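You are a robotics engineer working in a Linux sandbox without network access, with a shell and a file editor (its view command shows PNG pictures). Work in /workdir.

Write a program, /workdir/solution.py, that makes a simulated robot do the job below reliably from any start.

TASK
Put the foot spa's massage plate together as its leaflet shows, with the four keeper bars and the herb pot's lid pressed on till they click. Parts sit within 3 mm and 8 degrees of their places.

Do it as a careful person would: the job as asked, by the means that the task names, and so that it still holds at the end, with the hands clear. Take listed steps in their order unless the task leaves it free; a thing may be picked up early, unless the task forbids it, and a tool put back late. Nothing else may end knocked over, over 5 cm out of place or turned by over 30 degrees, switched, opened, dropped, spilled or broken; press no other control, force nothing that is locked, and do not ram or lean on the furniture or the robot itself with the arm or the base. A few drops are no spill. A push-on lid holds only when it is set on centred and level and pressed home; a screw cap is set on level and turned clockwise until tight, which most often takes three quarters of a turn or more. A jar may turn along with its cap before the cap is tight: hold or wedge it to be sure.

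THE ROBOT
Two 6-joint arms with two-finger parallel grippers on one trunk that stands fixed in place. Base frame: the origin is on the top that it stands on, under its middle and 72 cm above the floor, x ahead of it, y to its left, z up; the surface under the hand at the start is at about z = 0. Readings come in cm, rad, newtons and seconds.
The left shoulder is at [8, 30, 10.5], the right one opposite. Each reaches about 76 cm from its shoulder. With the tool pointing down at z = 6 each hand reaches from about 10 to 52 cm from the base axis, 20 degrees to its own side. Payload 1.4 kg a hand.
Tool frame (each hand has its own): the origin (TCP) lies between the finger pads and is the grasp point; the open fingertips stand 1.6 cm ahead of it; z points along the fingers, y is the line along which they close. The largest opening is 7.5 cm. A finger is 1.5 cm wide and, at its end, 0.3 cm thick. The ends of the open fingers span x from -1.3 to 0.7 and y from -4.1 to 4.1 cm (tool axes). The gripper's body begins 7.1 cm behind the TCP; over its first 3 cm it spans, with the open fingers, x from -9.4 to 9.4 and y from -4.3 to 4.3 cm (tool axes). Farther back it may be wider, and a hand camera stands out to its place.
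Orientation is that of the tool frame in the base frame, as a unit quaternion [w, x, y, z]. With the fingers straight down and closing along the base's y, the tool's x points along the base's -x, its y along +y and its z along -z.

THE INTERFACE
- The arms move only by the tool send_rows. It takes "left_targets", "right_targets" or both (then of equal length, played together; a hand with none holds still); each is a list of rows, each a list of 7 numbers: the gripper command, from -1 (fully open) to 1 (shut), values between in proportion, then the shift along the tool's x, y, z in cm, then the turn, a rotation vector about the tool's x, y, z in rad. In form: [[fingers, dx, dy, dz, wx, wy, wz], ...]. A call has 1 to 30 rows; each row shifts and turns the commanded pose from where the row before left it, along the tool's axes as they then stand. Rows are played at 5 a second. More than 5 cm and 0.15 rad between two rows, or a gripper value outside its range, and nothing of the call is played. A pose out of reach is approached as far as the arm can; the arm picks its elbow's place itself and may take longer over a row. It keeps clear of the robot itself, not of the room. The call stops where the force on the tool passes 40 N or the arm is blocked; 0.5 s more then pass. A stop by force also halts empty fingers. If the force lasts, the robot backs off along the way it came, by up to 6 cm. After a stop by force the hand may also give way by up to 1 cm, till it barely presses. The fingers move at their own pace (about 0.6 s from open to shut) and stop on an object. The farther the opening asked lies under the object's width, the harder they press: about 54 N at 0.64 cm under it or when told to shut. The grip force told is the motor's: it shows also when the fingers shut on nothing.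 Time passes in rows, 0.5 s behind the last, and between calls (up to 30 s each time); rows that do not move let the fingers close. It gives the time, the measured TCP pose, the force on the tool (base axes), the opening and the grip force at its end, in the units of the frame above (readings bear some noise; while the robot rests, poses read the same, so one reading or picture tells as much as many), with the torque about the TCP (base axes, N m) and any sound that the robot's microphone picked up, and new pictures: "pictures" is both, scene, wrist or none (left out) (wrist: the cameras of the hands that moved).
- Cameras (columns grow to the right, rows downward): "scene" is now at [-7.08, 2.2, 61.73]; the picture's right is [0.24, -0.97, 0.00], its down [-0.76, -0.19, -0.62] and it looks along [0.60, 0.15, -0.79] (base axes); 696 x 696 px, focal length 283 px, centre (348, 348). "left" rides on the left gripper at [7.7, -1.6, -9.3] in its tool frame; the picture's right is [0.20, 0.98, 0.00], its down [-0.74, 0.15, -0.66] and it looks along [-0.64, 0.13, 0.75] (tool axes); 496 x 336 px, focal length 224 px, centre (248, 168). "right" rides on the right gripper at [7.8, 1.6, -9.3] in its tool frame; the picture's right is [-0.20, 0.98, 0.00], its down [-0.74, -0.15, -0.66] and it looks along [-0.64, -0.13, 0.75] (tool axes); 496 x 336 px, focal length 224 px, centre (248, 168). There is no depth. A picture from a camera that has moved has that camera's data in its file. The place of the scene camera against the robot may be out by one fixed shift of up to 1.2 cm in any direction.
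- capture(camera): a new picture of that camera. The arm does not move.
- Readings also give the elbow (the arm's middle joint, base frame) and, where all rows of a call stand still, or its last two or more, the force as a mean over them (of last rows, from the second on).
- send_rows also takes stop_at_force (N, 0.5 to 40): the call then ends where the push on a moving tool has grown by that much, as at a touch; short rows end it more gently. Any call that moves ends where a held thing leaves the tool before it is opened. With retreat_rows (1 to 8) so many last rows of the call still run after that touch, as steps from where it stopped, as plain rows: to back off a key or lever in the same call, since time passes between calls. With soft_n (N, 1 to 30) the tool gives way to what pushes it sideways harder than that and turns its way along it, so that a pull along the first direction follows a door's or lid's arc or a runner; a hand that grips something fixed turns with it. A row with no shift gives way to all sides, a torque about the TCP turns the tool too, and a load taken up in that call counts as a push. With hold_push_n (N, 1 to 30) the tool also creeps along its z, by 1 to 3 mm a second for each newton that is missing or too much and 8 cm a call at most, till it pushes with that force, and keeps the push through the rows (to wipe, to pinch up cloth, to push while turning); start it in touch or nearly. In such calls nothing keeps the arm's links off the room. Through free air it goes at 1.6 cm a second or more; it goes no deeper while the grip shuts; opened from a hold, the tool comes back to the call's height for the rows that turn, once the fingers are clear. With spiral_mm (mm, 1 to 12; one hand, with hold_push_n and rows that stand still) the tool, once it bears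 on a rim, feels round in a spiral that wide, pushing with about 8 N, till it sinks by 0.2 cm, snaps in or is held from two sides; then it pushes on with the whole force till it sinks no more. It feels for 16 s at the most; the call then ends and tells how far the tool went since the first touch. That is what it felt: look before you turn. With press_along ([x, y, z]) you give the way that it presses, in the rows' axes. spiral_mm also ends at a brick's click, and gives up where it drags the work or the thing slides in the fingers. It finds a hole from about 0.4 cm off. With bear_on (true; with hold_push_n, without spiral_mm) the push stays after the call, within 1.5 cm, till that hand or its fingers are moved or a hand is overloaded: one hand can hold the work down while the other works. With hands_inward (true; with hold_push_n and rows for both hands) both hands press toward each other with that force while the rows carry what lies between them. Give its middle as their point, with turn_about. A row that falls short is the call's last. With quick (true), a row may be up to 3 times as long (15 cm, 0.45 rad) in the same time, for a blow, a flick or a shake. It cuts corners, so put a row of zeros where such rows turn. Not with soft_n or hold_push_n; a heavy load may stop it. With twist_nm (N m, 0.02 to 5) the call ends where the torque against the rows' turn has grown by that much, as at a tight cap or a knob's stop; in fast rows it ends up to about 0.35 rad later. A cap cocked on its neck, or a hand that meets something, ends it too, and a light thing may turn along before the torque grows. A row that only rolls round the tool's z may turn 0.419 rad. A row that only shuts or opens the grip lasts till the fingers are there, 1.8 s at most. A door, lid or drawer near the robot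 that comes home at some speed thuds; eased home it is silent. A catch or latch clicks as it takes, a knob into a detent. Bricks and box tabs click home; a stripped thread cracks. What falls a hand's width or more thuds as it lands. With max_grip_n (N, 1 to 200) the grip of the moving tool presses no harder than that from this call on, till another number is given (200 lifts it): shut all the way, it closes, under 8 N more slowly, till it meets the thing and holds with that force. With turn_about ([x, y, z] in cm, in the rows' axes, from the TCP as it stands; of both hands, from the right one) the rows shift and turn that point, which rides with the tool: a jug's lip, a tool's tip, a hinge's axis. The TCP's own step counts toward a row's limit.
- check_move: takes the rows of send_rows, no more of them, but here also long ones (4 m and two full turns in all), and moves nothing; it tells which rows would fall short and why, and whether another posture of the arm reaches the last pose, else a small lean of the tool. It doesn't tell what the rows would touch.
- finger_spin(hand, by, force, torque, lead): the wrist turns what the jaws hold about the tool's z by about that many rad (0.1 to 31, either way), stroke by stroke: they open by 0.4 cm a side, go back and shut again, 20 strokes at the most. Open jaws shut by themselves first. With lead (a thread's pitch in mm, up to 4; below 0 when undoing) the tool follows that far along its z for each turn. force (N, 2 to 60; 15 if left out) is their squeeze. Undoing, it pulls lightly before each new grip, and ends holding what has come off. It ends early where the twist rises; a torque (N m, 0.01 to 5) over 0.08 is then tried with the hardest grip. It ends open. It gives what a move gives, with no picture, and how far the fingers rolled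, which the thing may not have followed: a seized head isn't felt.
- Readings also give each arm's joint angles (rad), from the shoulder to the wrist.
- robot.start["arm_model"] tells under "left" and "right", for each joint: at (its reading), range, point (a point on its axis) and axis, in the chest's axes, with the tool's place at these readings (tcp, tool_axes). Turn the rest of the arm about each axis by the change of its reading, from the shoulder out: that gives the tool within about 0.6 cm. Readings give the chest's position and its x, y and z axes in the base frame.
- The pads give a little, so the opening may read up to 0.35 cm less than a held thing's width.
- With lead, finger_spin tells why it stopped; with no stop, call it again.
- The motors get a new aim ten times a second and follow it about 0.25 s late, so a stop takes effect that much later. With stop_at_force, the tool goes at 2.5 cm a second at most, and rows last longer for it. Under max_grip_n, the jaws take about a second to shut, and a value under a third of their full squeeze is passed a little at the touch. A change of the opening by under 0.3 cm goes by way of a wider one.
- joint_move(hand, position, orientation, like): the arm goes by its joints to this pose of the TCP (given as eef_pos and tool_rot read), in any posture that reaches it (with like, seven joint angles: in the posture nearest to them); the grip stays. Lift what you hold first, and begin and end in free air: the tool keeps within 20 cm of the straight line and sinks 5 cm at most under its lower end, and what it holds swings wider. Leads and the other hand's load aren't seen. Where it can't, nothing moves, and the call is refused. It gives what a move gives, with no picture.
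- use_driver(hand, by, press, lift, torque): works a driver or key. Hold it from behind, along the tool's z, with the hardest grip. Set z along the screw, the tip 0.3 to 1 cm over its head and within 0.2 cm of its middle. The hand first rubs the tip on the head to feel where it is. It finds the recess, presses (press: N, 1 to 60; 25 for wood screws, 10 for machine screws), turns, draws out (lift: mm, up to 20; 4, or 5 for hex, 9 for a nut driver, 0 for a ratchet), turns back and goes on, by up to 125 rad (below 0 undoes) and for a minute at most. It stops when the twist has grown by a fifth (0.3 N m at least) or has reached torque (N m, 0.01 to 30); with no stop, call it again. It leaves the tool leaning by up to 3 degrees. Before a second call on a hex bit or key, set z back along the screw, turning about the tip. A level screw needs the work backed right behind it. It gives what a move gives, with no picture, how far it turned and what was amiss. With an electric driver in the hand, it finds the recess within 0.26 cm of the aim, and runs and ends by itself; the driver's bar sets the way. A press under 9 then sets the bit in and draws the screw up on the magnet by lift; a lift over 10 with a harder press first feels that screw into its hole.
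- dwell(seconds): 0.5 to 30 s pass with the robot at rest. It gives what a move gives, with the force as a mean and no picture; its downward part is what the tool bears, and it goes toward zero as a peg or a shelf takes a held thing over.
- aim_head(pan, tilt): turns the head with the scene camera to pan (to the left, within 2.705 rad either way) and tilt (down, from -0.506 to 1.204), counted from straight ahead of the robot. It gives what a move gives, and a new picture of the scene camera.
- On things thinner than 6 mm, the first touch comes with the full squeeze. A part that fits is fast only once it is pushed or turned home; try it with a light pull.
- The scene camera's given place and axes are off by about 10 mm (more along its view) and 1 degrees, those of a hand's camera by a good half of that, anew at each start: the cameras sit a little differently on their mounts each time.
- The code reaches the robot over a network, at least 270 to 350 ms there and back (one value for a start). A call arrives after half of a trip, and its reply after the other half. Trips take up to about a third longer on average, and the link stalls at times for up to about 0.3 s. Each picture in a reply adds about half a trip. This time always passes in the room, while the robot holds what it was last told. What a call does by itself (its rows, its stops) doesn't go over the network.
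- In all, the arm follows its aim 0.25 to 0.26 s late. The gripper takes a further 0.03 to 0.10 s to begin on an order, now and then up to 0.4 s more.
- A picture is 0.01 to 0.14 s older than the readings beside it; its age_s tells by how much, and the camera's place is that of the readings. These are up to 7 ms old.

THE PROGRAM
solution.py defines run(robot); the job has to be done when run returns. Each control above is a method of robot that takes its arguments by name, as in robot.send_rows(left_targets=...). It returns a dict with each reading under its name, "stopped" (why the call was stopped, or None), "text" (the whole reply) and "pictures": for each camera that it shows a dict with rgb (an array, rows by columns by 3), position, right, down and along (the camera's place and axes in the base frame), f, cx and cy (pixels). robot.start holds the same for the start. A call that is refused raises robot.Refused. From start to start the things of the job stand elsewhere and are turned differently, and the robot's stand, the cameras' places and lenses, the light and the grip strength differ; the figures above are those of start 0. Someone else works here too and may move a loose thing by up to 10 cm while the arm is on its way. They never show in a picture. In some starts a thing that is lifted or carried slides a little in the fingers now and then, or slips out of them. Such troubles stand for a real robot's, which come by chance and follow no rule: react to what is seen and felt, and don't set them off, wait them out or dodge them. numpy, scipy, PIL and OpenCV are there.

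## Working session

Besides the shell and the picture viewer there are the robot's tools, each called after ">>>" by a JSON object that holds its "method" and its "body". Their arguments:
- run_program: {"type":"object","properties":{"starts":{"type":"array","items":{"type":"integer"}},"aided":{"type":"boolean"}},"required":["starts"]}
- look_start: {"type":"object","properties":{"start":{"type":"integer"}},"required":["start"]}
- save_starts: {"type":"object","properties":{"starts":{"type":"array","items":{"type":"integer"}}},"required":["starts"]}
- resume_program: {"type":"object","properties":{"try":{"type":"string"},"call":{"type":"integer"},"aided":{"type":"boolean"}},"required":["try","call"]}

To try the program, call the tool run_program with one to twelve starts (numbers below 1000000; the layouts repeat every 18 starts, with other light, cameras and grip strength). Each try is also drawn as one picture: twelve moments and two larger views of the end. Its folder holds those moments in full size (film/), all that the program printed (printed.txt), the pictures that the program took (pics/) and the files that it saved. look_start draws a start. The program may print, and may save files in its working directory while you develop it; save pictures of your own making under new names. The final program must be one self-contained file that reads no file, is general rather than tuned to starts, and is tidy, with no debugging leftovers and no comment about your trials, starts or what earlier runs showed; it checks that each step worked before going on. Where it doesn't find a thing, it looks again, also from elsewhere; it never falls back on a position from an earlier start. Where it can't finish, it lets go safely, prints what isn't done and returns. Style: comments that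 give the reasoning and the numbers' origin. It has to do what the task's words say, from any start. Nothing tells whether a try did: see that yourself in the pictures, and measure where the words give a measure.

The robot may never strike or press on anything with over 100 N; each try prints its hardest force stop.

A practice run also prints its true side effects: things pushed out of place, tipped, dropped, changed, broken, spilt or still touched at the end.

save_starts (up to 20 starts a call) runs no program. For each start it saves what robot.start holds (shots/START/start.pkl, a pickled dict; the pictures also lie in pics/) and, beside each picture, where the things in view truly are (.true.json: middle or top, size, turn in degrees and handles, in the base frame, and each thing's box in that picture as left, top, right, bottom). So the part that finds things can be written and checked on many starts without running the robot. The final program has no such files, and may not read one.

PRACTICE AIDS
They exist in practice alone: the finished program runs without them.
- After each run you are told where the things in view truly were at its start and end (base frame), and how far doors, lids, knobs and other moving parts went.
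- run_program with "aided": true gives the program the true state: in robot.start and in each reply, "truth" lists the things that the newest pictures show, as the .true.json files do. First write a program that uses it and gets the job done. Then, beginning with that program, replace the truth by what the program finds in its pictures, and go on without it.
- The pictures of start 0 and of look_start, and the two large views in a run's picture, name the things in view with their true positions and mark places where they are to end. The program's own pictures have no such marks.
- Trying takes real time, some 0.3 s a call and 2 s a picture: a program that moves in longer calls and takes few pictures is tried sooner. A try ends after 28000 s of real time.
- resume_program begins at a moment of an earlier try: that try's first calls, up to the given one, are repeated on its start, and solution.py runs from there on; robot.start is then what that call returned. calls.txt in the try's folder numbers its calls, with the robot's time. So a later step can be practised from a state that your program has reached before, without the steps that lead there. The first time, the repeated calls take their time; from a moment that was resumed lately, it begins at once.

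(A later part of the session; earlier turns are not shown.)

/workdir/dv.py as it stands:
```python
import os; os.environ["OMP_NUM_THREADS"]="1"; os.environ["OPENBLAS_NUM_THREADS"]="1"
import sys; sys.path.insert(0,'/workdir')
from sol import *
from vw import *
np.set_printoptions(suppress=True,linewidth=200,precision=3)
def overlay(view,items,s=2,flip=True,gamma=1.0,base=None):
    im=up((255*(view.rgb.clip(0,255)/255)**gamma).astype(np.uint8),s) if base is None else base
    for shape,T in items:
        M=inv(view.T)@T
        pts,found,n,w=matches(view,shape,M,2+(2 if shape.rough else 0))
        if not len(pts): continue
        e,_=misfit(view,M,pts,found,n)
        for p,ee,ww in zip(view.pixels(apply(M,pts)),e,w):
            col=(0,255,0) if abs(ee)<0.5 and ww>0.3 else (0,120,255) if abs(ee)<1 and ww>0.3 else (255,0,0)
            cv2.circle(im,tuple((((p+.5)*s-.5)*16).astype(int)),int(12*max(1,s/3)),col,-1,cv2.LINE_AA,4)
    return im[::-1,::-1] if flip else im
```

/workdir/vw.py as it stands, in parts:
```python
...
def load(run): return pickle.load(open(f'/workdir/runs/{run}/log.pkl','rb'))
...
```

```bash
cd /workdir && cat src/k_job.py
```

```text
from j_bench import *
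# --------------------------------------------------------------------------------------
# The job.
# --------------------------------------------------------------------------------------

DETOUR = 8                           # the cost of putting a part down and gripping it anew
ROLL = 57 * DEG                      # a bar tipped past 45 degrees falls on its next face
PATIENCE = 8                         # troubles in a row after which the job is given up


class Job:
    def __init__(self, robot):
        self.robot = robot
        self.arms = [Arm(robot, side) for side in ("left", "right")]
        self.busy = None                 # the arm that is over the table
        self.bench = self.scene = self.white = None

    # ---- Getting about.

    def make_way(self, arm):
        """Only one arm works at a time; the other one waits beside the table."""
        if self.busy not in (None, arm):
            self.go(self.busy, self.busy.park)
        self.busy = arm

    def go(self, arm, T):
        self.make_way(arm)
        arm.travel(T, self.bench.ground + self.bench.blocks(), self.bench.clutter)

    def viewpoint(self, arm, target, roll, distance):
        """Takes the hand to where it points at the target, rolled by about that much, if it can."""
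        poses = np.array([arm.leaning(target, pitch * DEG, (roll + more) * DEG) @ pose(-EZ * distance)
                          for pitch in range(-20, 50, 8) for more in (0, -20, 20)])
        cost = awkwardness(arm, poses, OPEN, self.bench.clutter, self.bench.blocks())
        if np.isfinite(cost.min()):
            arm.opening = OPEN
            self.go(arm, poses[cost.argmin()])
        return np.isfinite(cost.min())

    # ---- Finding things.

    def begin(self):
        """Swings both arms aside and finds the plate; the head looks again from other angles if need be."""
        rows = {}
        for arm in self.arms:
            rows.update(arm.rows(list(arm.body.forward(np.linspace(arm.q, arm.body.inverse(arm.park), 21)))[1:]))
        reply = self.robot.send_rows(**rows)
        for arm in self.arms:
            arm.read(reply)
            arm.aim = arm.reading if reply["stopped"] or "out of reach" in reply["text"] else arm.park
        for pan, tilt in ((0, 1), (0.3, 0.9), (-0.3, 0.9), (0, 0.7), (0, 1.2)):
            view = View(self.robot.aim_head(pan=pan, tilt=tilt)["pictures"]["scene"])
            plate = find_plate(view)
            if plate is not None:
                self.bench, self.scene, self.white = Bench(plate), view.T, white_of(view, plate)
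                return
        raise Trouble("the massage plate was not found")

    def survey(self):
        """Finds all loose parts anew with the scene camera."""
        self.make_way(None)
        links = []
        for arm in self.arms:
            joints = [arm.body.base[:3, 3] * [1, 1, 0], *arm.body.joints(arm.q)]
            links += [(pose((a + b) / 2, turn_between(EZ, b - a)), (half, half, 0, norm(b - a) / 2 + 1))
                      for a, b, half in zip(joints, joints[1:], (3, 1.8, 3, 3))]
        self.bench.loose = []
        self.bench.spot(View(self.robot.capture(camera="scene")["pictures"]["scene"], self.scene), self.white, links)

    def calibrate(self, arm):
        """Looks at the plate with the wrist in different postures, which shows the joints' errors."""
        for roll, y in ((0, 0), (65, 5), (-65, -5), (30, -3), (-30, 3), (0, 0)):
            if len(arm.body.sightings) < 3 and self.viewpoint(arm, apply(self.bench.plate, (0, y, WALL)), roll, 10):
                self.bench.look(arm)
        if len(arm.body.sightings) < 2:
            raise Trouble(f"the {arm.side} camera does not find the plate")

    def search(self, kind):
        """Looks over the table with the hands' cameras for a part that the scene camera does not show."""
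        for x, y in ((14, 42), (20, 12), (50, 34), (42, 8)):
            for arm in sorted(self.arms, key=lambda arm: arm is not self.busy):
                self.calibrate(arm)
                if self.viewpoint(arm, (x, y * np.sign(arm.body.base[1, 3]), 0), 0, 15):
                    self.bench.spot(self.bench.look(arm), arm.white)
                if self.bench.missing(kind) < len(self.bench.free(kind)):
                    return
        raise Trouble(f"no {kind.name} was found")

    # ---- Planning.

    def putting(self, arm, kind, grips, but=None):
        """For each grip, the cost of bringing a part so held to each free seat."""
        bench = self.bench
        costs = [best_grips(arm, kind, seat.T, grips, LEAVE_GAP, bench.ground, bench.blocks(but))[0]
                 for seat in bench.free(kind)]
        # Held beyond its holes, a bar would tip as it is pressed on.
        return np.where(np.abs(grips[:, 0] @ np.r_[TIPS, 1]) > 3.5, np.inf, costs)

    def onward(self, part):
        """For each arm and grip, the least cost of seating the part; and the most that is worth paying."""
        costs = {arm: self.putting(arm, part.kind, part.kind.grips, part).min(axis=0) for arm in self.arms}
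        best = min(cost.min() for cost in costs.values())
        if not np.isfinite(best):
            raise Trouble(f"no hand can reach a seat with a {part.kind.name}")
        return costs, best + DETOUR

    def plan(self, part, arms, near=None):
        """The best (cost, arm, tool pose) for taking the part, with an eye to seating it."""
        bench, kind = self.bench, part.kind
        onward, limit = self.onward(part)
        plans = []
        for arm in arms:
            # A bar that lies close along the board can be had by putting one finger down on the mat.
            for ground, extra in [(bench.ground, 0), (bench.ground[:1], DETOUR)][:2 if bench.is_beside(part) else 1]:
                cost, poses = best_grips(arm, kind, part.T, kind.grips, TAKE_GAP, ground, bench.blocks(part), near)
                cost += extra + 0.8 * kind.shallowness + (arm is not self.busy) + part.upright * np.minimum(onward[arm], limit)
                plans.append((cost.min(), arm, poses[cost.argmin()]))
        return min(plans, key=lambda plan: plan[0])

    def allowed_plan(self, part, arms, near=None):
        """The best arm and tool pose that the robot's guard lets pass."""
        bench = self.bench
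        for _ in range(12):
            cost, arm, T = self.plan(part, arms, near)
            if not np.isfinite(cost):
                break
            self.make_way(arm)
            arm.opening = part.kind.width + TAKE_GAP
            if arm.is_allowed(shifted(T, way_out(T) * STANDOFF), T, bench.ground + bench.blocks(), bench.clutter):
                return arm, T
            arm.failures.append(T)
        return None, None

    # ---- Handling.

    def approach(self, part):
        """Brings a hand over the part and finds it exactly; gives the arm and the pose for gripping."""
        arm, T = self.allowed_plan(part, self.arms)
        for _ in range(5):
            if arm is None:
                break
            if len(arm.body.sightings) < 2:
                self.calibrate(arm)
                arm, T = self.allowed_plan(part, self.arms)
                continue
            arm.opening = OPEN
            self.go(arm, shifted(T, way_out(T) * STANDOFF))
            if not self.bench.sight(arm, part, self.bench.look(arm)):
                self.bench.misses.append((part.kind, part.T[:3, 3]))
                self.bench.loose.remove(part)
                arm.failures.append(T)
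                raise Trouble(f"the {part.kind.name} is not where it was seen")
            before, looked = T, arm
            arm, T = self.allowed_plan(part, [arm], arm.tool)
            if arm is None:
                arm, T = self.allowed_plan(part, self.arms)
            # The look holds good only for about the same posture of the arm.
            if arm is looked and norm(twist_between(before, T) / np.repeat([4, 0.6], 3)) < 1:
                return arm, T
        raise Trouble(f"no hand can get a grip on the {part.kind.name}")

    def take(self, arm, part, T):
        bench, kind, out = self.bench, part.kind, way_out(T)
        arm.failures.append(T)           # till it has proved good
        arm.opening = kind.width + TAKE_GAP
        arm.settle(shifted(T, out * 2 * kind.height), 0.15)
        arm.glide((shifted(T, -0.05 * EZ), 0.3))
        if clearance(T[None], arm.balls(), bench.ground)[0] < 0:
            # The finger on the mat slides off its edge, drops in behind the bar and pushes that clear.
            away = max(T[:3, 1], -T[:3, 1], key=lambda way: bench.outside(T[:3, 3] + way))
            T = shifted(T, 1.6 * away * [1, 1, 0])
            arm.glide((T, 0.15))
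        if arm.tool[2, 3] - T[2, 3] > 0.4:
            raise Trouble(f"the fingers met something beside the {kind.name}")
        arm.set_fingers(0)
        if abs(arm.width - kind.width) > 0.4:
            raise Trouble(f"the fingers missed the {kind.name}")
        arm.failures.pop()
        bench.loose.remove(part)
        # The shut fingers centre the part and square it to their faces.
        hold = inv(arm.tool) @ part.T
        axis = hold[:3, 2 if kind.round else 0]
        square = turn_between(axis, axis * [1, 0, 1])
        if kind is BAR:
            side = square @ hold[:3, 1]
            square = turn_between(side, EY * np.sign(side[1])) @ square
        arm.load, arm.hold = part, pose(hold[:3, 3] * [1, 0, 1], square @ hold[:3, :3])
        arm.glide((shifted(T, EZ * 2), 0.5), (shifted(T, EZ * STANDOFF), 1.3))

    def present(self, arm, seat, first_hold):
        """Lines the held part up just above its seat; gives the tool's pose for the seat, or None."""
        bench, kind = self.bench, seat.kind
        hover = EZ * (kind.entry + 0.5)
        planned, low = None, False
        for _ in range(7):
            # A part that has shifted much in the fingers calls for another posture, and another look.
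            if planned is None or norm(twist_between(planned, arm.hold) / np.repeat([0.5, 0.12], 3)) > 1:
                cost, (T,) = best_grips(arm, kind, seat.T, inv(arm.hold)[None], LEAVE_GAP, bench.ground, bench.blocks())
                if not np.isfinite(cost[0]):
                    return None
                self.go(arm, shifted(T, hover + 1.7 * EZ))
                planned, low = arm.hold, False
            else:
                arm.settle(shifted(T, hover), 0.1)
                low = True
            view, before = bench.look(arm), arm.hold
            if not bench.find_in_hand(arm, view, first_hold):
                return None
            T = kind.like(seat.T, arm.tool @ arm.hold) @ inv(arm.hold)
            if low and norm(twist_between(before, arm.hold) / np.repeat([0.2, 0.05], 3)) < 1:
                if not arm.is_at(shifted(T, hover), 0.06):
                    arm.settle(shifted(T, hover), 0.06)
                return T
        return None

    @staticmethod
    def lower(arm, kind, T):
        """Lowers the held part into its seat; tells whether it got there, and clicked if it should.

        The arm is soft, about 14 N for each cm that its aim lies too deep, so the aim sets the push:
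        4 N for a part that just drops in, and up to 22 N for one that has to click.
        """
        snaps = arm.snaps
        depths = (0.3, 0.6, 0.9, 1.2, 1.6) if kind.clicks else (0.25, 0.55)
        for level in [kind.entry - 0.9] * (kind.entry > 1.5) + [-depth for depth in depths]:
            arm.glide((shifted(T, EZ * level), 0.25))
            height = arm.tool[2, 3] - T[2, 3]
            if arm.snaps > snaps or not kind.clicks and level < 0 and height < 0.25:
                return True
            if height > max(level, 0) + 0.55 and not -0.5 < level < 0:
                break
        return False

    def let_go(self, arm):
        """Eases the push, opens the fingers and draws them out; gives the part's pose."""
        T, kind = arm.tool, arm.load.kind
        arm.load = None
        arm.glide((T, 0.3))
        arm.set_fingers(arm.width + LEAVE_GAP + 0.1)
        arm.glide((shifted(T, way_out(T) * (kind.height + 1.2)), 0.5))
        arm.opening = OPEN
        arm.glide((shifted(T, way_out(T) * STANDOFF), 1))
        return T @ arm.hold

    def seat(self, arm):
        """Puts the held part in a free seat; tells whether it has let go of it there."""
        bench, part, first_hold = self.bench, arm.load, arm.hold
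        kind = part.kind
        cost = self.putting(arm, kind, inv(arm.hold)[None])[:, 0]
        if not part.upright or cost.min() > self.onward(part)[1] + 2:
            return False
        seat = bench.free(kind)[cost.argmin()]
        for _ in range(3):
            T = self.present(arm, seat, first_hold)
            if T is None:
                break
            if self.lower(arm, kind, T):
                part.T = self.let_go(arm)
                seat.filled = bench.shows_seated(bench.look(arm), seat, part.T) or kind.clicks
                if not seat.filled:
                    bench.loose.append(part)
                return True
            print(f"the {kind.name} did not go in; lifting it for another try")
            arm.glide((shifted(T, EZ * (kind.entry + 2.2)), 0.5))
        return False

    def set_down(self, arm):
        """Puts the held part on the mat where it can best be taken again; a bar is rolled on if need be."""
        bench, part = self.bench, arm.load
        kind, blocks = part.kind, bench.blocks()
        stages = bench.stages(part)
        tipped = stages if part.upright else stages @ turns(0, ROLL)
        # A part that sits too askew in the fingers is put down leaning, and drops level.
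        for pitch in (0, -14, 14, -28, 28):
            poses = tipped[:, None] @ kind.spins[:None if kind.round else 1] @ inv(turns(1, pitch * DEG) @ arm.hold)
            heights = (poses @ arm.hold)[..., 2, :]
            poses[..., 2, 3] += MAT - heights[..., 3] - (heights[..., :3] @ kind.balls[:, :3].T).min(axis=-1)
            cost = awkwardness(arm, poses, kind.width + LEAVE_GAP, bench.ground, blocks)
            if np.isfinite(cost.min()):
                break
        else:
            raise Trouble(f"there is no place to put the {kind.name} down")
        poses, cost = poses[np.arange(len(cost)), cost.argmin(axis=1)], cost.min(axis=1)
        onward = self.onward(part)[0]
        choice = [i for i in np.argsort(cost)[:40:2] if np.isfinite(cost[i])]
        later = [min((best_grips(other, kind, stages[i], kind.grips, TAKE_GAP, bench.ground, blocks)[0]
                      + onward[other]).min() for other in self.arms) for i in choice]
        best = choice[np.argmin(cost[choice] + np.minimum(later, 99))]
        T = poses[best]
        self.go(arm, shifted(T, 3 * EZ))
        bench.look(arm)
        arm.settle(shifted(T, 0.8 * EZ), 0.3)
        arm.glide((shifted(T, -0.2 * EZ), 0.25))
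        part.T, part.upright = stages[best], True
        bench.loose.append(part)
        self.let_go(arm)

    def press(self, seat):
        """Presses on a seated part with the shut fingertips; tells whether it clicked."""
        bench, kind = self.bench, seat.kind
        grips = np.array(grips_at([(0, 0, kind.height)]))
        plans = [(arm, *best_grips(arm, kind, seat.T, grips, -kind.width, bench.ground, bench.blocks(seat)))
                 for arm in self.arms]
        arm, cost, poses = min(plans, key=lambda plan: plan[1].min() + (plan[0] is not self.busy))
        T = poses[cost.argmin()]
        if not np.isfinite(cost.min()):
            return False
        self.calibrate(arm)
        arm.opening = OPEN
        self.go(arm, shifted(T, STANDOFF * EZ))
        part = Part(kind, seat.T)
        if not bench.sight(arm, part, bench.look(arm)) or norm(part.T[:2, 3] - seat.T[:2, 3]) > 0.4:
            seat.filled = False
            bench.loose.append(part)
            return True
        arm.set_fingers(0)
        arm.settle(shifted(T, EZ), 0.1)
        clicked = self.lower(arm, kind, T)
        arm.glide((shifted(T, STANDOFF * EZ), 0.7))
        return clicked

    # ---- The whole.

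    def unclicked(self):
        """How many of the seated parts that clicked have been heard to come off again."""
        return sum(seat.kind.clicks for seat in self.bench.filled()) - sum(arm.snaps - arm.pops for arm in self.arms)

    def secure(self):
        """Presses the parts that should have clicked, the nearest to the hand first, till all have."""
        place = (self.busy or self.arms[0]).tool[:3, 3]
        for seat in sorted(self.bench.filled(), key=lambda seat: norm(seat.T[:3, 3] - place)):
            if seat.kind.clicks and self.unclicked() > 0:
                self.press(seat)
        if self.unclicked() > 0:
            raise Trouble("a part does not click home")

    def fit_one(self, kind):
        """Takes one part of this kind a step further: into its seat, or to a better place."""
        bench = self.bench
        if bench.missing(kind) == len(bench.free(kind)):
            self.search(kind)
        part = min((part for part in bench.loose if part.kind is kind), key=lambda part: self.plan(part, self.arms)[0])
        arm, T = self.approach(part)
        for seat in bench.free(kind):    # it may have fallen into its seat
            if part.upright and bench.is_on(seat, part.T):
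                seat.filled = True
                bench.loose.remove(part)
                return
        self.take(arm, part, T)
        if not self.seat(arm):
            self.set_down(arm)

    def recover(self):
        """Frees the hand, and finds out anew where everything lies."""
        arm, bench = self.busy, self.bench
        known = list(bench.loose)
        if arm:
            if arm.load and arm.width < arm.load.kind.width - 0.5:
                fallen, arm.load = arm.load, None
                known.append(Part(fallen.kind, bench.rested(fallen.kind, arm.tool @ arm.hold)))
            if not arm.load:
                arm.set_fingers(arm.width + LEAVE_GAP)
            arm.glide((shifted(arm.tool, EZ * np.clip(9 - arm.tool[2, 3], 1, STANDOFF)), 0.6))
            if arm.load:
                self.set_down(arm)
        self.survey()
        # Pale parts do not stand out on the plate: they are looked for where they were last.
        for part in known:
            if bench.missing(part.kind) > 0 and all(norm(part.T[:3, 3] - other.T[:3, 3]) > 2.5 for other in bench.loose):
                bench.loose.append(part)

    def work(self):
        self.begin()
        self.survey()
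        bench, upset = self.bench, False
        most, idle = 0, 0
        while idle < PATIENCE and (upset or self.unclicked() > 0 or len(bench.filled()) < len(bench.seats)):
            try:
                if upset:
                    self.recover()
                    upset = False
                elif self.unclicked() > 0:
                    self.secure()
                else:
                    self.fit_one(next(seat.kind for seat in bench.seats if not seat.filled))
                    idle += 0.5
            except (Trouble, self.robot.Refused) as trouble:
                print("trouble:", trouble)
                upset, idle = True, idle + 1
            if len(bench.filled()) > most:
                most, idle = len(bench.filled()), 0
                for arm in self.arms:
                    arm.failures = []

    def finish(self):
        """Leaves nothing in the fingers and the hands clear of everything."""
        arm = self.busy
        if arm and arm.load:
            # Straight down, till the part rests on whatever lies below.
            T = self.bench.rested(arm.load.kind, arm.tool @ arm.hold) @ inv(arm.hold)
            try:
                arm.play(arm.line((T, 0.3)), stop_at_force=12)
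            except Trouble:
                pass
            self.let_go(arm)
        self.make_way(None)

    def report(self):
        if not self.bench:
            print("not done: nothing was fitted")
            return
        left = [f"{len(self.bench.free(kind))} x {kind.name}" for kind in STEPS if self.bench.free(kind)]
        left += ["pressing home a part that came loose"] * (self.unclicked() > 0)
        print("not done: " + ", ".join(left) if left else "done: all parts are in place, and the bars and the lid clicked")


def run(robot):
    job = Job(robot)
    for stage in (job.work, job.finish):
        try:
            stage()
        except (Trouble, robot.Refused) as trouble:
            print("trouble:", trouble)
    job.report()
```

```bash
cd /workdir && cat dev.py nt.sh cl.py vf.py t_hand2.py; cat build.py
```

```text
import os; os.environ["OMP_NUM_THREADS"]="1"; os.environ["OPENBLAS_NUM_THREADS"]="1"
import sys,pickle,time,traceback,shutil; sys.path.insert(0,'/workdir')
import sol
from sol import *
cv2.setNumThreads(1)
SPY=[None];F=[None]
def say(*a):
    if F[0] is None: F[0]=open('notes.txt','w')
    print(*a,file=F[0],flush=True)
class Spy:
    def __init__(s,robot): s.r=robot;s.start=robot.start;s.Refused=robot.Refused;s.f=open('log.pk','wb');s.n=0;s.last=robot.start;s.dump(('start',robot.start));s.truth=robot.start.get('truth');s.t=0;SPY[0]=s
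    def dump(s,x): pickle.dump(x,s.f);s.f.flush()
    def __getattr__(s,name):
        def call(**kw):
            try: r=getattr(s.r,name)(**kw)
            except s.Refused as e: say('  REFUSED',name,e);raise
            s.n+=1;s.dump(('call',s.n,name,kw,r));s.last=r;s.t=r.get('t',s.t)
            if r.get('truth'): s.truth=r['truth']
            extra=[f'{k}: {v}' for k,v in r.items() if k in('heard','stopped') and v]
            extra+=[l[:160] for l in r['text'].split('\n') if 'out of reach' in l or 'fall short' in l]
            if extra: say(f'    [{s.n} t{s.t}]',*extra)
            return r
        return call
def tw(e): return '('+' '.join(f'{x:.1f}' for x in e[:3]*10)+' | '+' '.join(f'{x:.1f}' for x in e[3:]/DEG)+')'
def at(T): return '['+' '.join(f'{x:.1f}' for x in T[:3,3])+']'
def posture(arm,T):
    q=arm.body.angles_for(T);return f'tilt {np.arccos(min(1,-T[2,2]))/DEG:.0f} pitch {180-q[1:4].sum()/DEG:.0f} side {q[4]/DEG-90:.0f} roll {q[5]/DEG:.0f}'
LAST=[]
_refine=sol.refine
def refine(view,shape,T,expected,*a,**k):
    f=_refine(view,shape,T,expected,*a,**k);f.shape=shape;f.exp=expected;LAST.append(f);return f
sol.refine=refine
def name_of(shape): return next((k.name for k in STEPS if k.shape is shape),'plate')
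def logfit(what,arm,view,fit,VT=None):
    s=SPY[0];s.dump(('fit',s.n,what,arm.side,name_of(getattr(fit,'shape',None)),view.T if VT is None else VT,fit.T,getattr(fit,'exp',fit.T),arm.mount,arm.width,fit.share))
def wrap(cls,name,static=False):
    def deco(f):
        old=getattr(cls,name)
        def new(*a,**k): return f(old,*a,**k)
        setattr(cls,name,staticmethod(new) if static else new)
    return deco
def best(): return max(LAST,key=lambda f:f.share,default=Fit(np.eye(4),0,0,None))
def nearest(T): return min(LAST,key=lambda f:norm(twist_between(f.T,T)*[1,1,.1,3,3,3]),default=Fit(T,0,0,None))
@wrap(Bench,'fix')
def _(old,self,arm,view,model):
    LAST.clear();before=arm.tool;VT=view.T;ok=old(self,arm,view,model);f=best();logfit('fix',arm,view,f,VT)
    say(f'   {SPY[0].n} fix {arm.side[0]} {f.share:.2f}/{f.count}',tw(twist_between(before,arm.tool)) if ok else 'NO');return ok
ARM=[None]
@wrap(Bench,'look')
def _(old,self,arm): ARM[0]=arm;return old(self,arm)
@wrap(Bench,'sight')
def _(old,self,arm,part,view):
    LAST.clear();before=part.T;ok=old(self,arm,part,view);f=nearest(part.T) if ok else best();logfit('sight',arm,view,f)
    say(f'   {SPY[0].n} sight {part.kind.name} {f.share:.2f}/{f.count}',(tw(twist_between(before,part.kind.like(part.T,before)))+at(part.T)+('' if part.upright else ' NOT UPRIGHT')) if ok else 'NO');return ok
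@wrap(Bench,'find_in_hand',True)
def _(old,arm,view,*a):
    LAST.clear();before=arm.hold;ok=old(arm,view,*a);f=nearest(arm.tool@arm.hold) if ok else best();logfit('hand',arm,view,f)
    say(f'   {SPY[0].n} hand {f.share:.2f}/{f.count}',tw(twist_between(before,arm.load.kind.like(arm.hold,before))) if ok else 'NO');return ok
@wrap(Bench,'shows_seated')
def _(old,self,view,seat,*a):
    LAST.clear();ok=old(self,view,seat,*a);f=best();logfit('check',ARM[0],view,f)
    say(f'   {SPY[0].n} check {f.share:.2f}/{f.count}',tw(twist_between(seat.kind.like(seat.T,f.T),f.T)),ok or 'NO');return ok
@wrap(Bench,'spot')
def _(old,self,*a,**k):
    n=len(self.loose);old(self,*a,**k);say(f'  {SPY[0].n} spot',*[p.kind.name.split()[-1 if p.kind in(BAR,POT,LID) else 0]+at(p.T) for p in self.loose[n:]],'| missing',*[k.name for k in STEPS if self.missing(k)>0])
@wrap(Arm,'settle')
def _(old,self,T,*a,**k):
    n=SPY[0].n;old(self,T,*a,**k);say(f'   settled in {SPY[0].n-n}',tw(twist_between(T,self.tool)))
@wrap(Job,'take')
def _(old,self,arm,part,T):
    say(f'{SPY[0].n} t{SPY[0].t:.0f} TAKE {part.kind.name} {arm.side} {at(part.T)}',posture(arm,T));old(self,arm,part,T);say(f'   width {arm.width}')
@wrap(Job,'lower',True)
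def _(old,arm,kind,T):
    n=SPY[0].n;say(f'  {n} lower {at(T@arm.hold if arm.load else T)}',posture(arm,T),tw(twist_between(T,arm.tool)));ok=old(arm,kind,T)
    say(f'   lowered in {SPY[0].n-n}',tw(twist_between(T,arm.tool)),SPY[0].last.get(arm.side+'_force'),ok or 'FAILED');return ok
for nm in('set_down','press','recover','search','calibrate'):
    def mk(nm):
        @wrap(Job,nm)
        def _(old,self,*a,**k):
            if nm!='calibrate' or len(a[0].body.sightings)<3: say(f'{SPY[0].n} t{SPY[0].t:.0f} {nm.upper()}')
            return old(self,*a,**k)
    mk(nm)
def _print(*a): say(f'{SPY[0].n} t{SPY[0].t:.0f} >>',*a);print(f'[{SPY[0].n}]',*a)
sol.print=_print
def run(robot):
    shutil.copy('/workdir/sol.py','sol_used.py')
    t=time.process_time()
    try: sol.run(Spy(robot))
    except Exception: say(traceback.format_exc());print(traceback.format_exc()[-500:])
    say('cpu',time.process_time()-t,'t',SPY[0].t)
# nt.sh run from to : notes between two call numbers
awk -v a=$2 -v b=$3 '{if (match($0,/^ *\[?[0-9]+ /)) {s=substr($0,RSTART,RLENGTH); gsub(/[^0-9]/,"",s); n=s+0} if(n>=a && n<=b) print substr($0,1,170)}' /workdir/runs/$1/notes.txt
"""cl.py run a b: calls"""
from lg import *; import sys,numpy as np
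for e in load_log(sys.argv[1]):
    if e[0]=='call' and int(sys.argv[2])<=e[1]<=int(sys.argv[3]):
        kw,r=e[3],e[4];d='left' if 'left_targets' in kw else 'right'
        if e[2]!='send_rows': print(e[1],e[2],r['text'][:200] if e[2]=='check_move' else '');continue
        print(e[1],d[0],len(kw[d+'_targets']),r[d+'_eef_pos'],r[d+'_force'],r[d+'_gripper_width'],np.sum(kw[d+'_targets'],axis=0)[1:4].round(2),r.get('heard',''),r['stopped'] or '')
"""overlay of logged fits: vf.py run name cols scale n[:what] ..."""
from dv import *; from lg import *; import tr
SH={k.name:k.shape for k in tr.KINDS.values()};SH['plate']=PLATE
def views(L):
    calls={e[1]:e for e in L if e[0]=='call'};fits={}
    for e in L:
        if e[0]=='fit': fits.setdefault(e[1],[]).append(e)
    return calls,fits
def mkview(calls,f):
    _,n,what,side,name,VT,T,exp,mount,width,share=f[:11];r=calls[n][4]
    if side=='scene': return View(r['pictures']['scene'],VT)
    return View(r['pictures'][side],VT,[(hand_shape(round(width,1)),inv(mount),.15)])
if __name__=='__main__':
    calls,fits=views(load_log(sys.argv[1]));ims=[];s=float(sys.argv[4])
    for a in sys.argv[5:]:
        n=int(a.rstrip('r'));fs=[f for f in fits.get(n,[]) if f[2]!='fix'] or fits.get(n)
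        if not fs: p=list(calls[n][4]['pictures'].values())[0]['rgb'];ims.append(up(p[::-1,::-1],s));continue
        f=fs[-1];v=mkview(calls,f);ims.append(overlay(v,[] if a.endswith('r') else [(SH[f[4]],f[6])],s,gamma=.8,flip=f[3]!='scene'))
    mont(ims,int(sys.argv[3]),sys.argv[2],sys.argv[5:])
from vf import *
import sol
ims=[];lab=[]
for a_ in sys.argv[1:]:
    run,n=a_.split(':');n=int(n)
    L=load_log(run);calls,fits=views(L);f=[f for f in fits[n] if f[2]=='hand'][0]
    _,n,what,side,name,VT,T,exp,mount,width,share=f[:11];v=mkview(calls,f)
    class A: pass
    a=A();a.tool=VT@inv(mount);a.hold=inv(a.tool)@exp;a.load=Part(next(k for k in STEPS if k.name==name),None);h0=a.hold
    fs=[];ol=sol.locate
    def loc(*x,**k): r=ol(*x,**k);fs.append(r);return r
    sol.locate=loc;ok=Bench.find_in_hand(a,v,h0);sol.locate=ol
    u,w=v.pixels(apply(inv(VT),exp[:3,3])).astype(int);u=495-u;w=335-w
    for r in fs:
        ims.append(overlay(v,[(a.load.kind.shape,r.T)],2.5,gamma=.8)[int(2.5*(w-55)):int(2.5*(w+55)),int(2.5*(u-70)):int(2.5*(u+70))]);lab.append(f'{n} {r.share:.2f}/{r.count}')
mont(ims,4,'a',lab)
import glob,re
head=open('/workdir/src/head.txt').read()
out=head+'\n\n'.join(re.sub(r'^from [a-z]_\w+ import \*\n','',open(f).read(),flags=re.M).strip('\n')+'\n' for f in sorted(glob.glob('/workdir/src/[a-z]_*.py')))
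open('/workdir/sol.py','w').write(out)
```

```bash
cd /workdir && bash nt.sh 012_start1 95 135; echo ......; bash nt.sh 012_start1 272 405 | grep -v settled | head -90
```

```text
   96 fix r 0.00/0 NO
   96 sight orange roller 0.83/84 (-3.5 -5.1 2.8 | -0.2 -0.0 0.8)[52.1 -30.6 2.7]
97 t238 TAKE orange roller right [52.1 -30.6 2.7] tilt 6 pitch 6 side 1 roll 82
   settled in 2 (-0.2 -0.5 1.4 | 0.0 0.1 -0.1)
   width 2.84
    [103 t257.4] stopped: stopped in row 22 (right hand): the held thing left the tool; the commanded pose is now the measured one
103 t257 >> trouble: the orange roller slipped out of the fingers
103 t257 RECOVER
  107 spot orange[47.7 -25.4 2.4] teal[46.0 14.6 2.4] teal[46.5 -31.8 2.4] pot[16.8 -12.8 1.4] lid[11.3 0.0 0.8] bar[33.6 -19.0 1.5] bar[15.7 -24.9 0.5] bar[28.3 9.0 1.5]
   110 fix r 0.83/240 (0.5 1.3 -0.4 | 0.1 -0.1 0.0)
   110 sight orange roller 0.82/101 (-3.6 1.6 1.1 | 0.0 -0.2 -5.6)[47.4 -25.2 2.5]
110 t282 >> trouble: no hand can get a grip on the orange roller
110 t282 RECOVER
  114 spot orange[47.7 -25.4 2.4] teal[46.0 14.6 2.4] teal[46.5 -31.8 2.4] pot[16.8 -12.8 1.4] lid[11.3 0.0 0.8] bar[33.6 -19.0 1.5] bar[15.7 -24.9 0.5] bar[28.3 9.0 1.5]
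   117 fix r 0.82/225 (0.3 0.2 -0.3 | 0.1 -0.0 -0.1)
   117 sight orange roller 0.81/101 (-3.6 1.7 1.3 | 0.0 -0.3 -5.6)[47.4 -25.2 2.5]
117 t307 >> trouble: no hand can get a grip on the orange roller
117 t307 RECOVER
  121 spot orange[47.7 -25.4 2.4] teal[46.0 14.6 2.4] teal[46.5 -31.8 2.4] pot[16.8 -12.8 1.4] lid[11.3 0.0 0.8] bar[33.6 -19.0 1.5] bar[15.7 -24.9 0.5] bar[28.3 9.0 1.5]
   124 fix r 0.80/219 (0.0 0.5 -0.4 | -0.0 -0.0 -0.1)
   124 sight orange roller 0.83/101 (-3.6 1.6 1.2 | 0.0 -0.3 -5.8)[47.4 -25.2 2.5]
124 t333 >> trouble: no hand can get a grip on the orange roller
124 t333 RECOVER
  128 spot orange[47.7 -25.4 2.4] teal[46.0 14.6 2.4] teal[46.5 -31.8 2.4] pot[16.8 -12.8 1.4] lid[11.3 0.0 0.8] bar[33.6 -19.0 1.5] bar[15.7 -24.9 0.5] bar[28.3 9.0 1.5]
   131 fix r 0.82/226 (0.1 -0.1 0.1 | 0.1 -0.0 -0.1)
   131 sight orange roller 0.84/101 (-3.6 1.8 1.6 | 0.0 -0.3 -5.5)[47.4 -25.2 2.6]
132 t358 TAKE orange roller right [47.4 -25.2 2.6] tilt 25 pitch -2 side 27 roll 18
   settled in 2 (0.4 -0.1 0.1 | -0.1 -0.1 -1.0)
   width 2.85
......
  273 lower [45.9 -3.7 4.5] tilt 15 pitch 12 side 10 roll 34 (-0.6 0.3 11.7 | -0.0 0.1 0.1)
    [274 t691.5] heard: snap
   lowered in 1 (0.6 -0.6 -1.9 | -0.0 -0.2 0.1) [3.5, 2.3, 6.0] True
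   279 fix r 0.70/485 (-0.5 1.1 0.8 | -0.0 -0.2 0.1)
   279 check 0.95/98 (-4.0 1.0 2.2 | 6.5 -0.6 0.1) NO
    [280 t700.0] right hand would fall short: row 13, 14, 15, 16, 17, 18, 19 (row 13: the arm would meet the robot's body; short by 0.8 cm and 0.017 rad; no clear posture
    [281 t700.0] right hand would fall short: row 19, 23 (row 19: the arm would meet the robot's body; short by 0.7 cm and 0.0 rad; no clear posture reaches the last pose
    [282 t700.0] right hand would fall short: row 11, 12, 13, 14, 15, 16, 17, 18 (row 11: the arm would meet the robot's body; short by 1.4 cm and 0.07 rad; no clear post
    [283 t700.0] right hand would fall short: row 19, 22 (row 19: the arm would meet the robot's body; short by 2.6 cm and 0.017 rad; no clear posture reaches the last po
    [284 t700.0] right hand would fall short: row 19, 23 (row 19: the arm would meet the robot's body; short by 0.7 cm and 0.0 rad; no clear posture reaches the last pose
    [285 t700.0] right hand would fall short: row 16, 17, 20, 21 (row 16: the arm would meet the robot's body; short by 0.7 cm and 0.035 rad; no clear posture reaches the
    [286 t700.0] right hand would fall short: row 11, 12, 13, 14, 15, 16, 17 (row 11: the arm would meet the robot's body; short by 1.8 cm and 0.087 rad; no clear posture
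    [287 t700.0] right hand would fall short: row 19, 22 (row 19: the arm would meet the robot's body; short by 2.9 cm and 0.017 rad; no clear posture reaches the last po
    [288 t700.0] right hand would fall short: row 19, 23 (row 19: the arm would meet the robot's body; short by 0.7 cm and 0.0 rad; no clear posture reaches the last pose
    [289 t700.0] right hand would fall short: row 16, 17, 20, 21 (row 16: the arm would meet the robot's body; short by 0.7 cm and 0.035 rad; no clear posture reaches the
    [290 t700.0] right hand would fall short: row 11, 12, 13, 14, 15, 16, 17 (row 11: the arm would meet the robot's body; short by 1.8 cm and 0.087 rad; no clear posture
    [291 t700.0] right hand would fall short: row 19, 22 (row 19: the arm would meet the robot's body; short by 2.9 cm and 0.017 rad; no clear posture reaches the last po
291 t700 >> trouble: no hand can get a grip on the keeper bar
291 t700 RECOVER
  295 spot pot[16.8 -12.8 1.4] lid[11.3 0.0 0.8] bar[15.7 -24.9 0.5] pumice[12.7 16.7 1.7] | missing
    [296 t719.2] right hand would fall short: row 19 (row 19: the arm would meet the robot's body; short by 0.6 cm and 0.0 rad; no clear posture reaches the last pose fro
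    [297 t719.2] right hand would fall short: row 14 (row 14: the arm would meet the robot's body; short by 0.7 cm and 0.035 rad; another posture of the arm reaches the l
    [298 t719.2] right hand would fall short: row 10, 13, 15, 17 (row 10: the arm would meet the robot's body; short by 2.3 cm and 0.052 rad; no clear posture reaches the
    [299 t719.2] right hand would fall short: row 14, 15, 16, 17, 18 (row 14: the arm would meet the robot's body; short by 2.7 cm and 0.0 rad; no clear posture reaches t
    [300 t719.2] right hand would fall short: row 19 (row 19: the arm would meet the robot's body; short by 0.6 cm and 0.0 rad; no clear posture reaches the last pose fro
    [301 t719.2] right hand would fall short: row 14 (row 14: the arm would meet the robot's body; short by 0.7 cm and 0.035 rad; another posture of the arm reaches the l
    [302 t719.2] right hand would fall short: row 10, 13, 15, 17 (row 10: the arm would meet the robot's body; short by 2.3 cm and 0.052 rad; no clear posture reaches the
    [303 t719.2] right hand would fall short: row 14, 15, 16, 17, 18 (row 14: the arm would meet the robot's body; short by 2.7 cm and 0.0 rad; no clear posture reaches t
    [304 t719.2] right hand would fall short: row 19 (row 19: the arm would meet the robot's body; short by 0.6 cm and 0.0 rad; no clear posture reaches the last pose fro
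    [305 t719.2] right hand would fall short: row 14 (row 14: the arm would meet the robot's body; short by 0.7 cm and 0.035 rad; another posture of the arm reaches the l
    [306 t719.2] right hand would fall short: row 10, 13, 15, 17 (row 10: the arm would meet the robot's body; short by 2.3 cm and 0.052 rad; no clear posture reaches the
    [307 t719.2] right hand would fall short: row 14, 15, 16, 17, 18 (row 14: the arm would meet the robot's body; short by 2.7 cm and 0.0 rad; no clear posture reaches t
307 t719 >> trouble: no hand can get a grip on the keeper bar
307 t719 RECOVER
  311 spot pot[16.8 -12.8 1.4] lid[11.3 0.0 0.8] bar[15.7 -24.9 0.5] pumice[12.7 16.7 1.7] | missing
    [312 t737.0] right hand would fall short: row 19 (row 19: the arm would meet the robot's body; short by 0.6 cm and 0.0 rad; no clear posture reaches the last pose fro
    [313 t737.0] right hand would fall short: row 14 (row 14: the arm would meet the robot's body; short by 0.7 cm and 0.035 rad; another posture of the arm reaches the l
    [314 t737.0] right hand would fall short: row 10, 13, 15, 17 (row 10: the arm would meet the robot's body; short by 2.3 cm and 0.052 rad; no clear posture reaches the
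    [315 t737.0] right hand would fall short: row 14, 15, 16, 17, 18 (row 14: the arm would meet the robot's body; short by 2.7 cm and 0.0 rad; no clear posture reaches t
    [316 t737.0] right hand would fall short: row 19 (row 19: the arm would meet the robot's body; short by 0.6 cm and 0.0 rad; no clear posture reaches the last pose fro
    [317 t737.0] right hand would fall short: row 14 (row 14: the arm would meet the robot's body; short by 0.7 cm and 0.035 rad; another posture of the arm reaches the l
    [318 t737.0] right hand would fall short: row 10, 13, 15, 17 (row 10: the arm would meet the robot's body; short by 2.3 cm and 0.052 rad; no clear posture reaches the
    [319 t737.0] right hand would fall short: row 14, 15, 16, 17, 18 (row 14: the arm would meet the robot's body; short by 2.7 cm and 0.0 rad; no clear posture reaches t
    [320 t737.0] right hand would fall short: row 19 (row 19: the arm would meet the robot's body; short by 0.6 cm and 0.0 rad; no clear posture reaches the last pose fro
    [321 t737.0] right hand would fall short: row 14 (row 14: the arm would meet the robot's body; short by 0.7 cm and 0.035 rad; another posture of the arm reaches the l
    [322 t737.0] right hand would fall short: row 10, 13, 15, 17 (row 10: the arm would meet the robot's body; short by 2.3 cm and 0.052 rad; no clear posture reaches the
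    [323 t737.0] right hand would fall short: row 14, 15, 16, 17, 18 (row 14: the arm would meet the robot's body; short by 2.7 cm and 0.0 rad; no clear posture reaches t
323 t737 >> trouble: no hand can get a grip on the keeper bar
323 t737 RECOVER
  327 spot pot[16.8 -12.8 1.4] lid[11.3 0.0 0.8] bar[15.7 -24.9 0.5] pumice[12.7 16.7 1.7] | missing
    [328 t755.2] right hand would fall short: row 19 (row 19: the arm would meet the robot's body; short by 0.5 cm and 0.0 rad; no clear posture reaches the last pose fro
    [329 t755.2] right hand would fall short: row 14 (row 14: the arm would meet the robot's body; short by 0.7 cm and 0.035 rad; another posture of the arm reaches the l
    [330 t755.2] right hand would fall short: row 10, 13, 15, 17 (row 10: the arm would meet the robot's body; short by 2.3 cm and 0.052 rad; no clear posture reaches the
    [331 t755.2] right hand would fall short: row 14, 15, 16, 17, 18 (row 14: the arm would meet the robot's body; short by 2.5 cm and 0.0 rad; no clear posture reaches t
    [332 t755.2] right hand would fall short: row 19 (row 19: the arm would meet the robot's body; short by 0.5 cm and 0.0 rad; no clear posture reaches the last pose fro
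    [333 t755.2] right hand would fall short: row 14 (row 14: the arm would meet the robot's body; short by 0.7 cm and 0.035 rad; another posture of the arm reaches the l
    [334 t755.2] right hand would fall short: row 10, 13, 15, 17 (row 10: the arm would meet the robot's body; short by 2.3 cm and 0.052 rad; no clear posture reaches the
    [335 t755.2] right hand would fall short: row 14, 15, 16, 17, 18 (row 14: the arm would meet the robot's body; short by 2.5 cm and 0.0 rad; no clear posture reaches t
    [336 t755.2] right hand would fall short: row 19 (row 19: the arm would meet the robot's body; short by 0.5 cm and 0.0 rad; no clear posture reaches the last pose fro
    [337 t755.2] right hand would fall short: row 14 (row 14: the arm would meet the robot's body; short by 0.7 cm and 0.035 rad; another posture of the arm reaches the l
    [338 t755.2] right hand would fall short: row 10, 13, 15, 17 (row 10: the arm would meet the robot's body; short by 2.3 cm and 0.052 rad; no clear posture reaches the
    [339 t755.2] right hand would fall short: row 14, 15, 16, 17, 18 (row 14: the arm would meet the robot's body; short by 2.5 cm and 0.0 rad; no clear posture reaches t
339 t755 >> trouble: no hand can get a grip on the keeper bar
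339 t755 RECOVER
  343 spot pot[16.8 -12.8 1.4] lid[11.3 0.0 0.8] bar[15.7 -24.9 0.5] pumice[12.7 16.7 1.7] | missing
    [344 t773.9] right hand would fall short: row 19 (row 19: the arm would meet the robot's body; short by 0.6 cm and 0.0 rad; no clear posture reaches the last pose fro
    [345 t773.9] right hand would fall short: row 14 (row 14: the arm would meet the robot's body; short by 0.7 cm and 0.035 rad; another posture of the arm reaches the l
    [346 t773.9] right hand would fall short: row 10, 13, 15, 17 (row 10: the arm would meet the robot's body; short by 2.3 cm and 0.052 rad; no clear posture reaches the
    [347 t773.9] right hand would fall short: row 14, 15, 16, 17, 18 (row 14: the arm would meet the robot's body; short by 2.7 cm and 0.0 rad; no clear posture reaches t
    [348 t773.9] right hand would fall short: row 19 (row 19: the arm would meet the robot's body; short by 0.6 cm and 0.0 rad; no clear posture reaches the last pose fro
    [349 t773.9] right hand would fall short: row 14 (row 14: the arm would meet the robot's body; short by 0.7 cm and 0.035 rad; another posture of the arm reaches the l
    [350 t773.9] right hand would fall short: row 10, 13, 15, 17 (row 10: the arm would meet the robot's body; short by 2.3 cm and 0.052 rad; no clear posture reaches the
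    [351 t773.9] right hand would fall short: row 14, 15, 16, 17, 18 (row 14: the arm would meet the robot's body; short by 2.7 cm and 0.0 rad; no clear posture reaches t
    [352 t773.9] right hand would fall short: row 19 (row 19: the arm would meet the robot's body; short by 0.6 cm and 0.0 rad; no clear posture reaches the last pose fro
    [353 t773.9] right hand would fall short: row 14 (row 14: the arm would meet the robot's body; short by 0.7 cm and 0.035 rad; another posture of the arm reaches the l
    [354 t773.9] right hand would fall short: row 10, 13, 15, 17 (row 10: the arm would meet the robot's body; short by 2.3 cm and 0.052 rad; no clear posture reaches the
    [355 t773.9] right hand would fall short: row 14, 15, 16, 17, 18 (row 14: the arm would meet the robot's body; short by 2.7 cm and 0.0 rad; no clear posture reaches t
355 t774 >> trouble: no hand can get a grip on the keeper bar
355 t774 RECOVER
  359 spot pot[16.8 -12.8 1.4] lid[11.3 0.0 0.8] bar[15.7 -24.9 0.5] pumice[12.7 16.7 1.7] | missing
    [360 t792.7] right hand would fall short: row 19 (row 19: the arm would meet the robot's body; short by 0.6 cm and 0.0 rad; no clear posture reaches the last pose fro
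    [361 t792.7] right hand would fall short: row 14 (row 14: the arm would meet the robot's body; short by 0.7 cm and 0.035 rad; another posture of the arm reaches the l
    [362 t792.7] right hand would fall short: row 10, 13, 15, 17 (row 10: the arm would meet the robot's body; short by 2.3 cm and 0.052 rad; no clear posture reaches the
    [363 t792.7] right hand would fall short: row 14, 15, 16, 17, 18 (row 14: the arm would meet the robot's body; short by 2.7 cm and 0.0 rad; no clear posture reaches t
    [364 t792.7] right hand would fall short: row 19 (row 19: the arm would meet the robot's body; short by 0.6 cm and 0.0 rad; no clear posture reaches the last pose fro
    [365 t792.7] right hand would fall short: row 14 (row 14: the arm would meet the robot's body; short by 0.7 cm and 0.035 rad; another posture of the arm reaches the l
    [366 t792.7] right hand would fall short: row 10, 13, 15, 17 (row 10: the arm would meet the robot's body; short by 2.3 cm and 0.052 rad; no clear posture reaches the
    [367 t792.7] right hand would fall short: row 14, 15, 16, 17, 18 (row 14: the arm would meet the robot's body; short by 2.7 cm and 0.0 rad; no clear posture reaches t
    [368 t792.7] right hand would fall short: row 19 (row 19: the arm would meet the robot's body; short by 0.6 cm and 0.0 rad; no clear posture reaches the last pose fro
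    [369 t792.7] right hand would fall short: row 14 (row 14: the arm would meet the robot's body; short by 0.7 cm and 0.035 rad; another posture of the arm reaches the l
```

```bash
cd /workdir && cat tr.py; ls shots | head -30; python3 - <<'E'
import json,glob
for n in range(18):
    fs=glob.glob(f'/workdir/shots/{n}/pics/*scene.true.json')
    if not fs: continue
    d=json.load(open(fs[0]))
    if n==1: print(json.dumps(d)[:1500])
E
```

```text
from dv import *
import json
KINDS={'ribbed brown roller':BROWN,'knobbed orange roller':ORANGE,'fluted teal roller':TEAL,'keeper bar':BAR,'herb pot':POT,'pumice disc':PUMICE,'herb pot lid':LID}
def things(truth):
    """true poses (tilt direction guessed from the board's edge)"""
    rl=np.array([t['centre'] for t in truth if 'roller' in t['name']]);P=pose((rl[:,0].mean()-.1,rl[:,1].mean(),.9));out=[]
    for t in truth:
        if t['name'] not in KINDS: continue
        k=KINDS[t['name']];c=np.array(t['centre'],float)
        if 'roller' in k.name: out.append((k,yawed(c,(t['yaw']+90)*DEG)@pose(R=k.rest)));continue
        T=yawed(c,(t['yaw']+90)*DEG);l=c-P[:3,3];d=[l[0]-10.2,-23.8-l[0],l[1]-29,-29-l[1]];n=[EX,-EX,EY,-EY][int(np.argmax(d))]
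        if k is BAR and t['tilt']==90: T=T@pose(R=rot(EX*np.pi/2))
        elif t['tilt']:
            if k is BAR and t['tilt']<9: n=T[:3,0]*np.sign(T[:3,0]@n)
            T=nudged(T,np.r_[0,0,0,np.cross(EZ,n)*t['tilt']*DEG])
        out.append((k,T))
    return P,out
def shot(s):
    seen={}
    for c in ['scene','left','right']:
        for t in json.load(open(f'/workdir/shots/{s}/pics/000_{c}.true.json'))['things']: seen[(t['name'],tuple(t['centre']))]=t
    return pickle.load(open(f'/workdir/shots/{s}/start.pkl','rb')),list(seen.values())
0
1
10
11
12
13
14
15
16
17
2
3
4
5
6
7
8
9
{"time_s": 0.0, "things": [{"name": "ribbed brown roller", "centre": [51.4, 13.5, 2.6], "size": [7.8, 3.0, 3.0], "yaw": -90.0, "tilt": 11, "foot_top_z": [0.8, 4.4], "box": [272, 303, 298, 314]}, {"name": "ribbed brown roller", "centre": [39.4, -31.5, 2.6], "size": [7.8, 3.0, 3.0], "yaw": -90.0, "tilt": 11, "foot_top_z": [0.8, 4.4], "box": [423, 321, 450, 332]}, {"name": "knobbed orange roller", "centre": [51.4, -31.5, 2.6], "size": [7.8, 3.0, 3.0], "yaw": -90.0, "tilt": 11, "foot_top_z": [0.8, 4.4], "box": [414, 293, 438, 303]}, {"name": "knobbed orange roller", "centre": [39.4, 13.5, 2.6], "size": [7.8, 3.0, 3.0], "yaw": -90.0, "tilt": 11, "foot_top_z": [0.8, 4.4], "box": [269, 333, 297, 344]}, {"name": "fluted teal roller", "centre": [45.4, 13.5, 2.6], "size": [7.8, 3.0, 3.0], "yaw": -90.0, "tilt": 11, "foot_top_z": [0.8, 4.4], "box": [271, 317, 297, 328]}, {"name": "fluted teal roller", "centre": [45.4, -31.5, 2.6], "size": [7.8, 3.0, 3.0], "yaw": -90.0, "tilt": 11, "foot_top_z": [0.8, 4.4], "box": [418, 306, 443, 317]}, {"name": "pumice disc", "centre": [12.0, 16.1, 1.7], "size": [4.2, 4.0, 3.4], "yaw": -127.0, "tilt": 0, "foot_top_z": [0.0, 3.4], "box": [256, 426, 277, 448]}, {"name":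 "herb pot", "centre": [16.0, -13.4, 1.4], "size": [3.8, 3.8, 2.8], "yaw": 81.0, "tilt": 0, "foot_top_z": [0.0, 2.8], "box": [382, 399, 399, 418]}, {"name": "keeper bar", "centre": [32.6, -19.7, 1.5], "size": [1.2, 15.0, 1.1], "yaw": 7.0, "tilt": 0, "foot_top_z": [0.9, 2.0], "box": [375, 344
```

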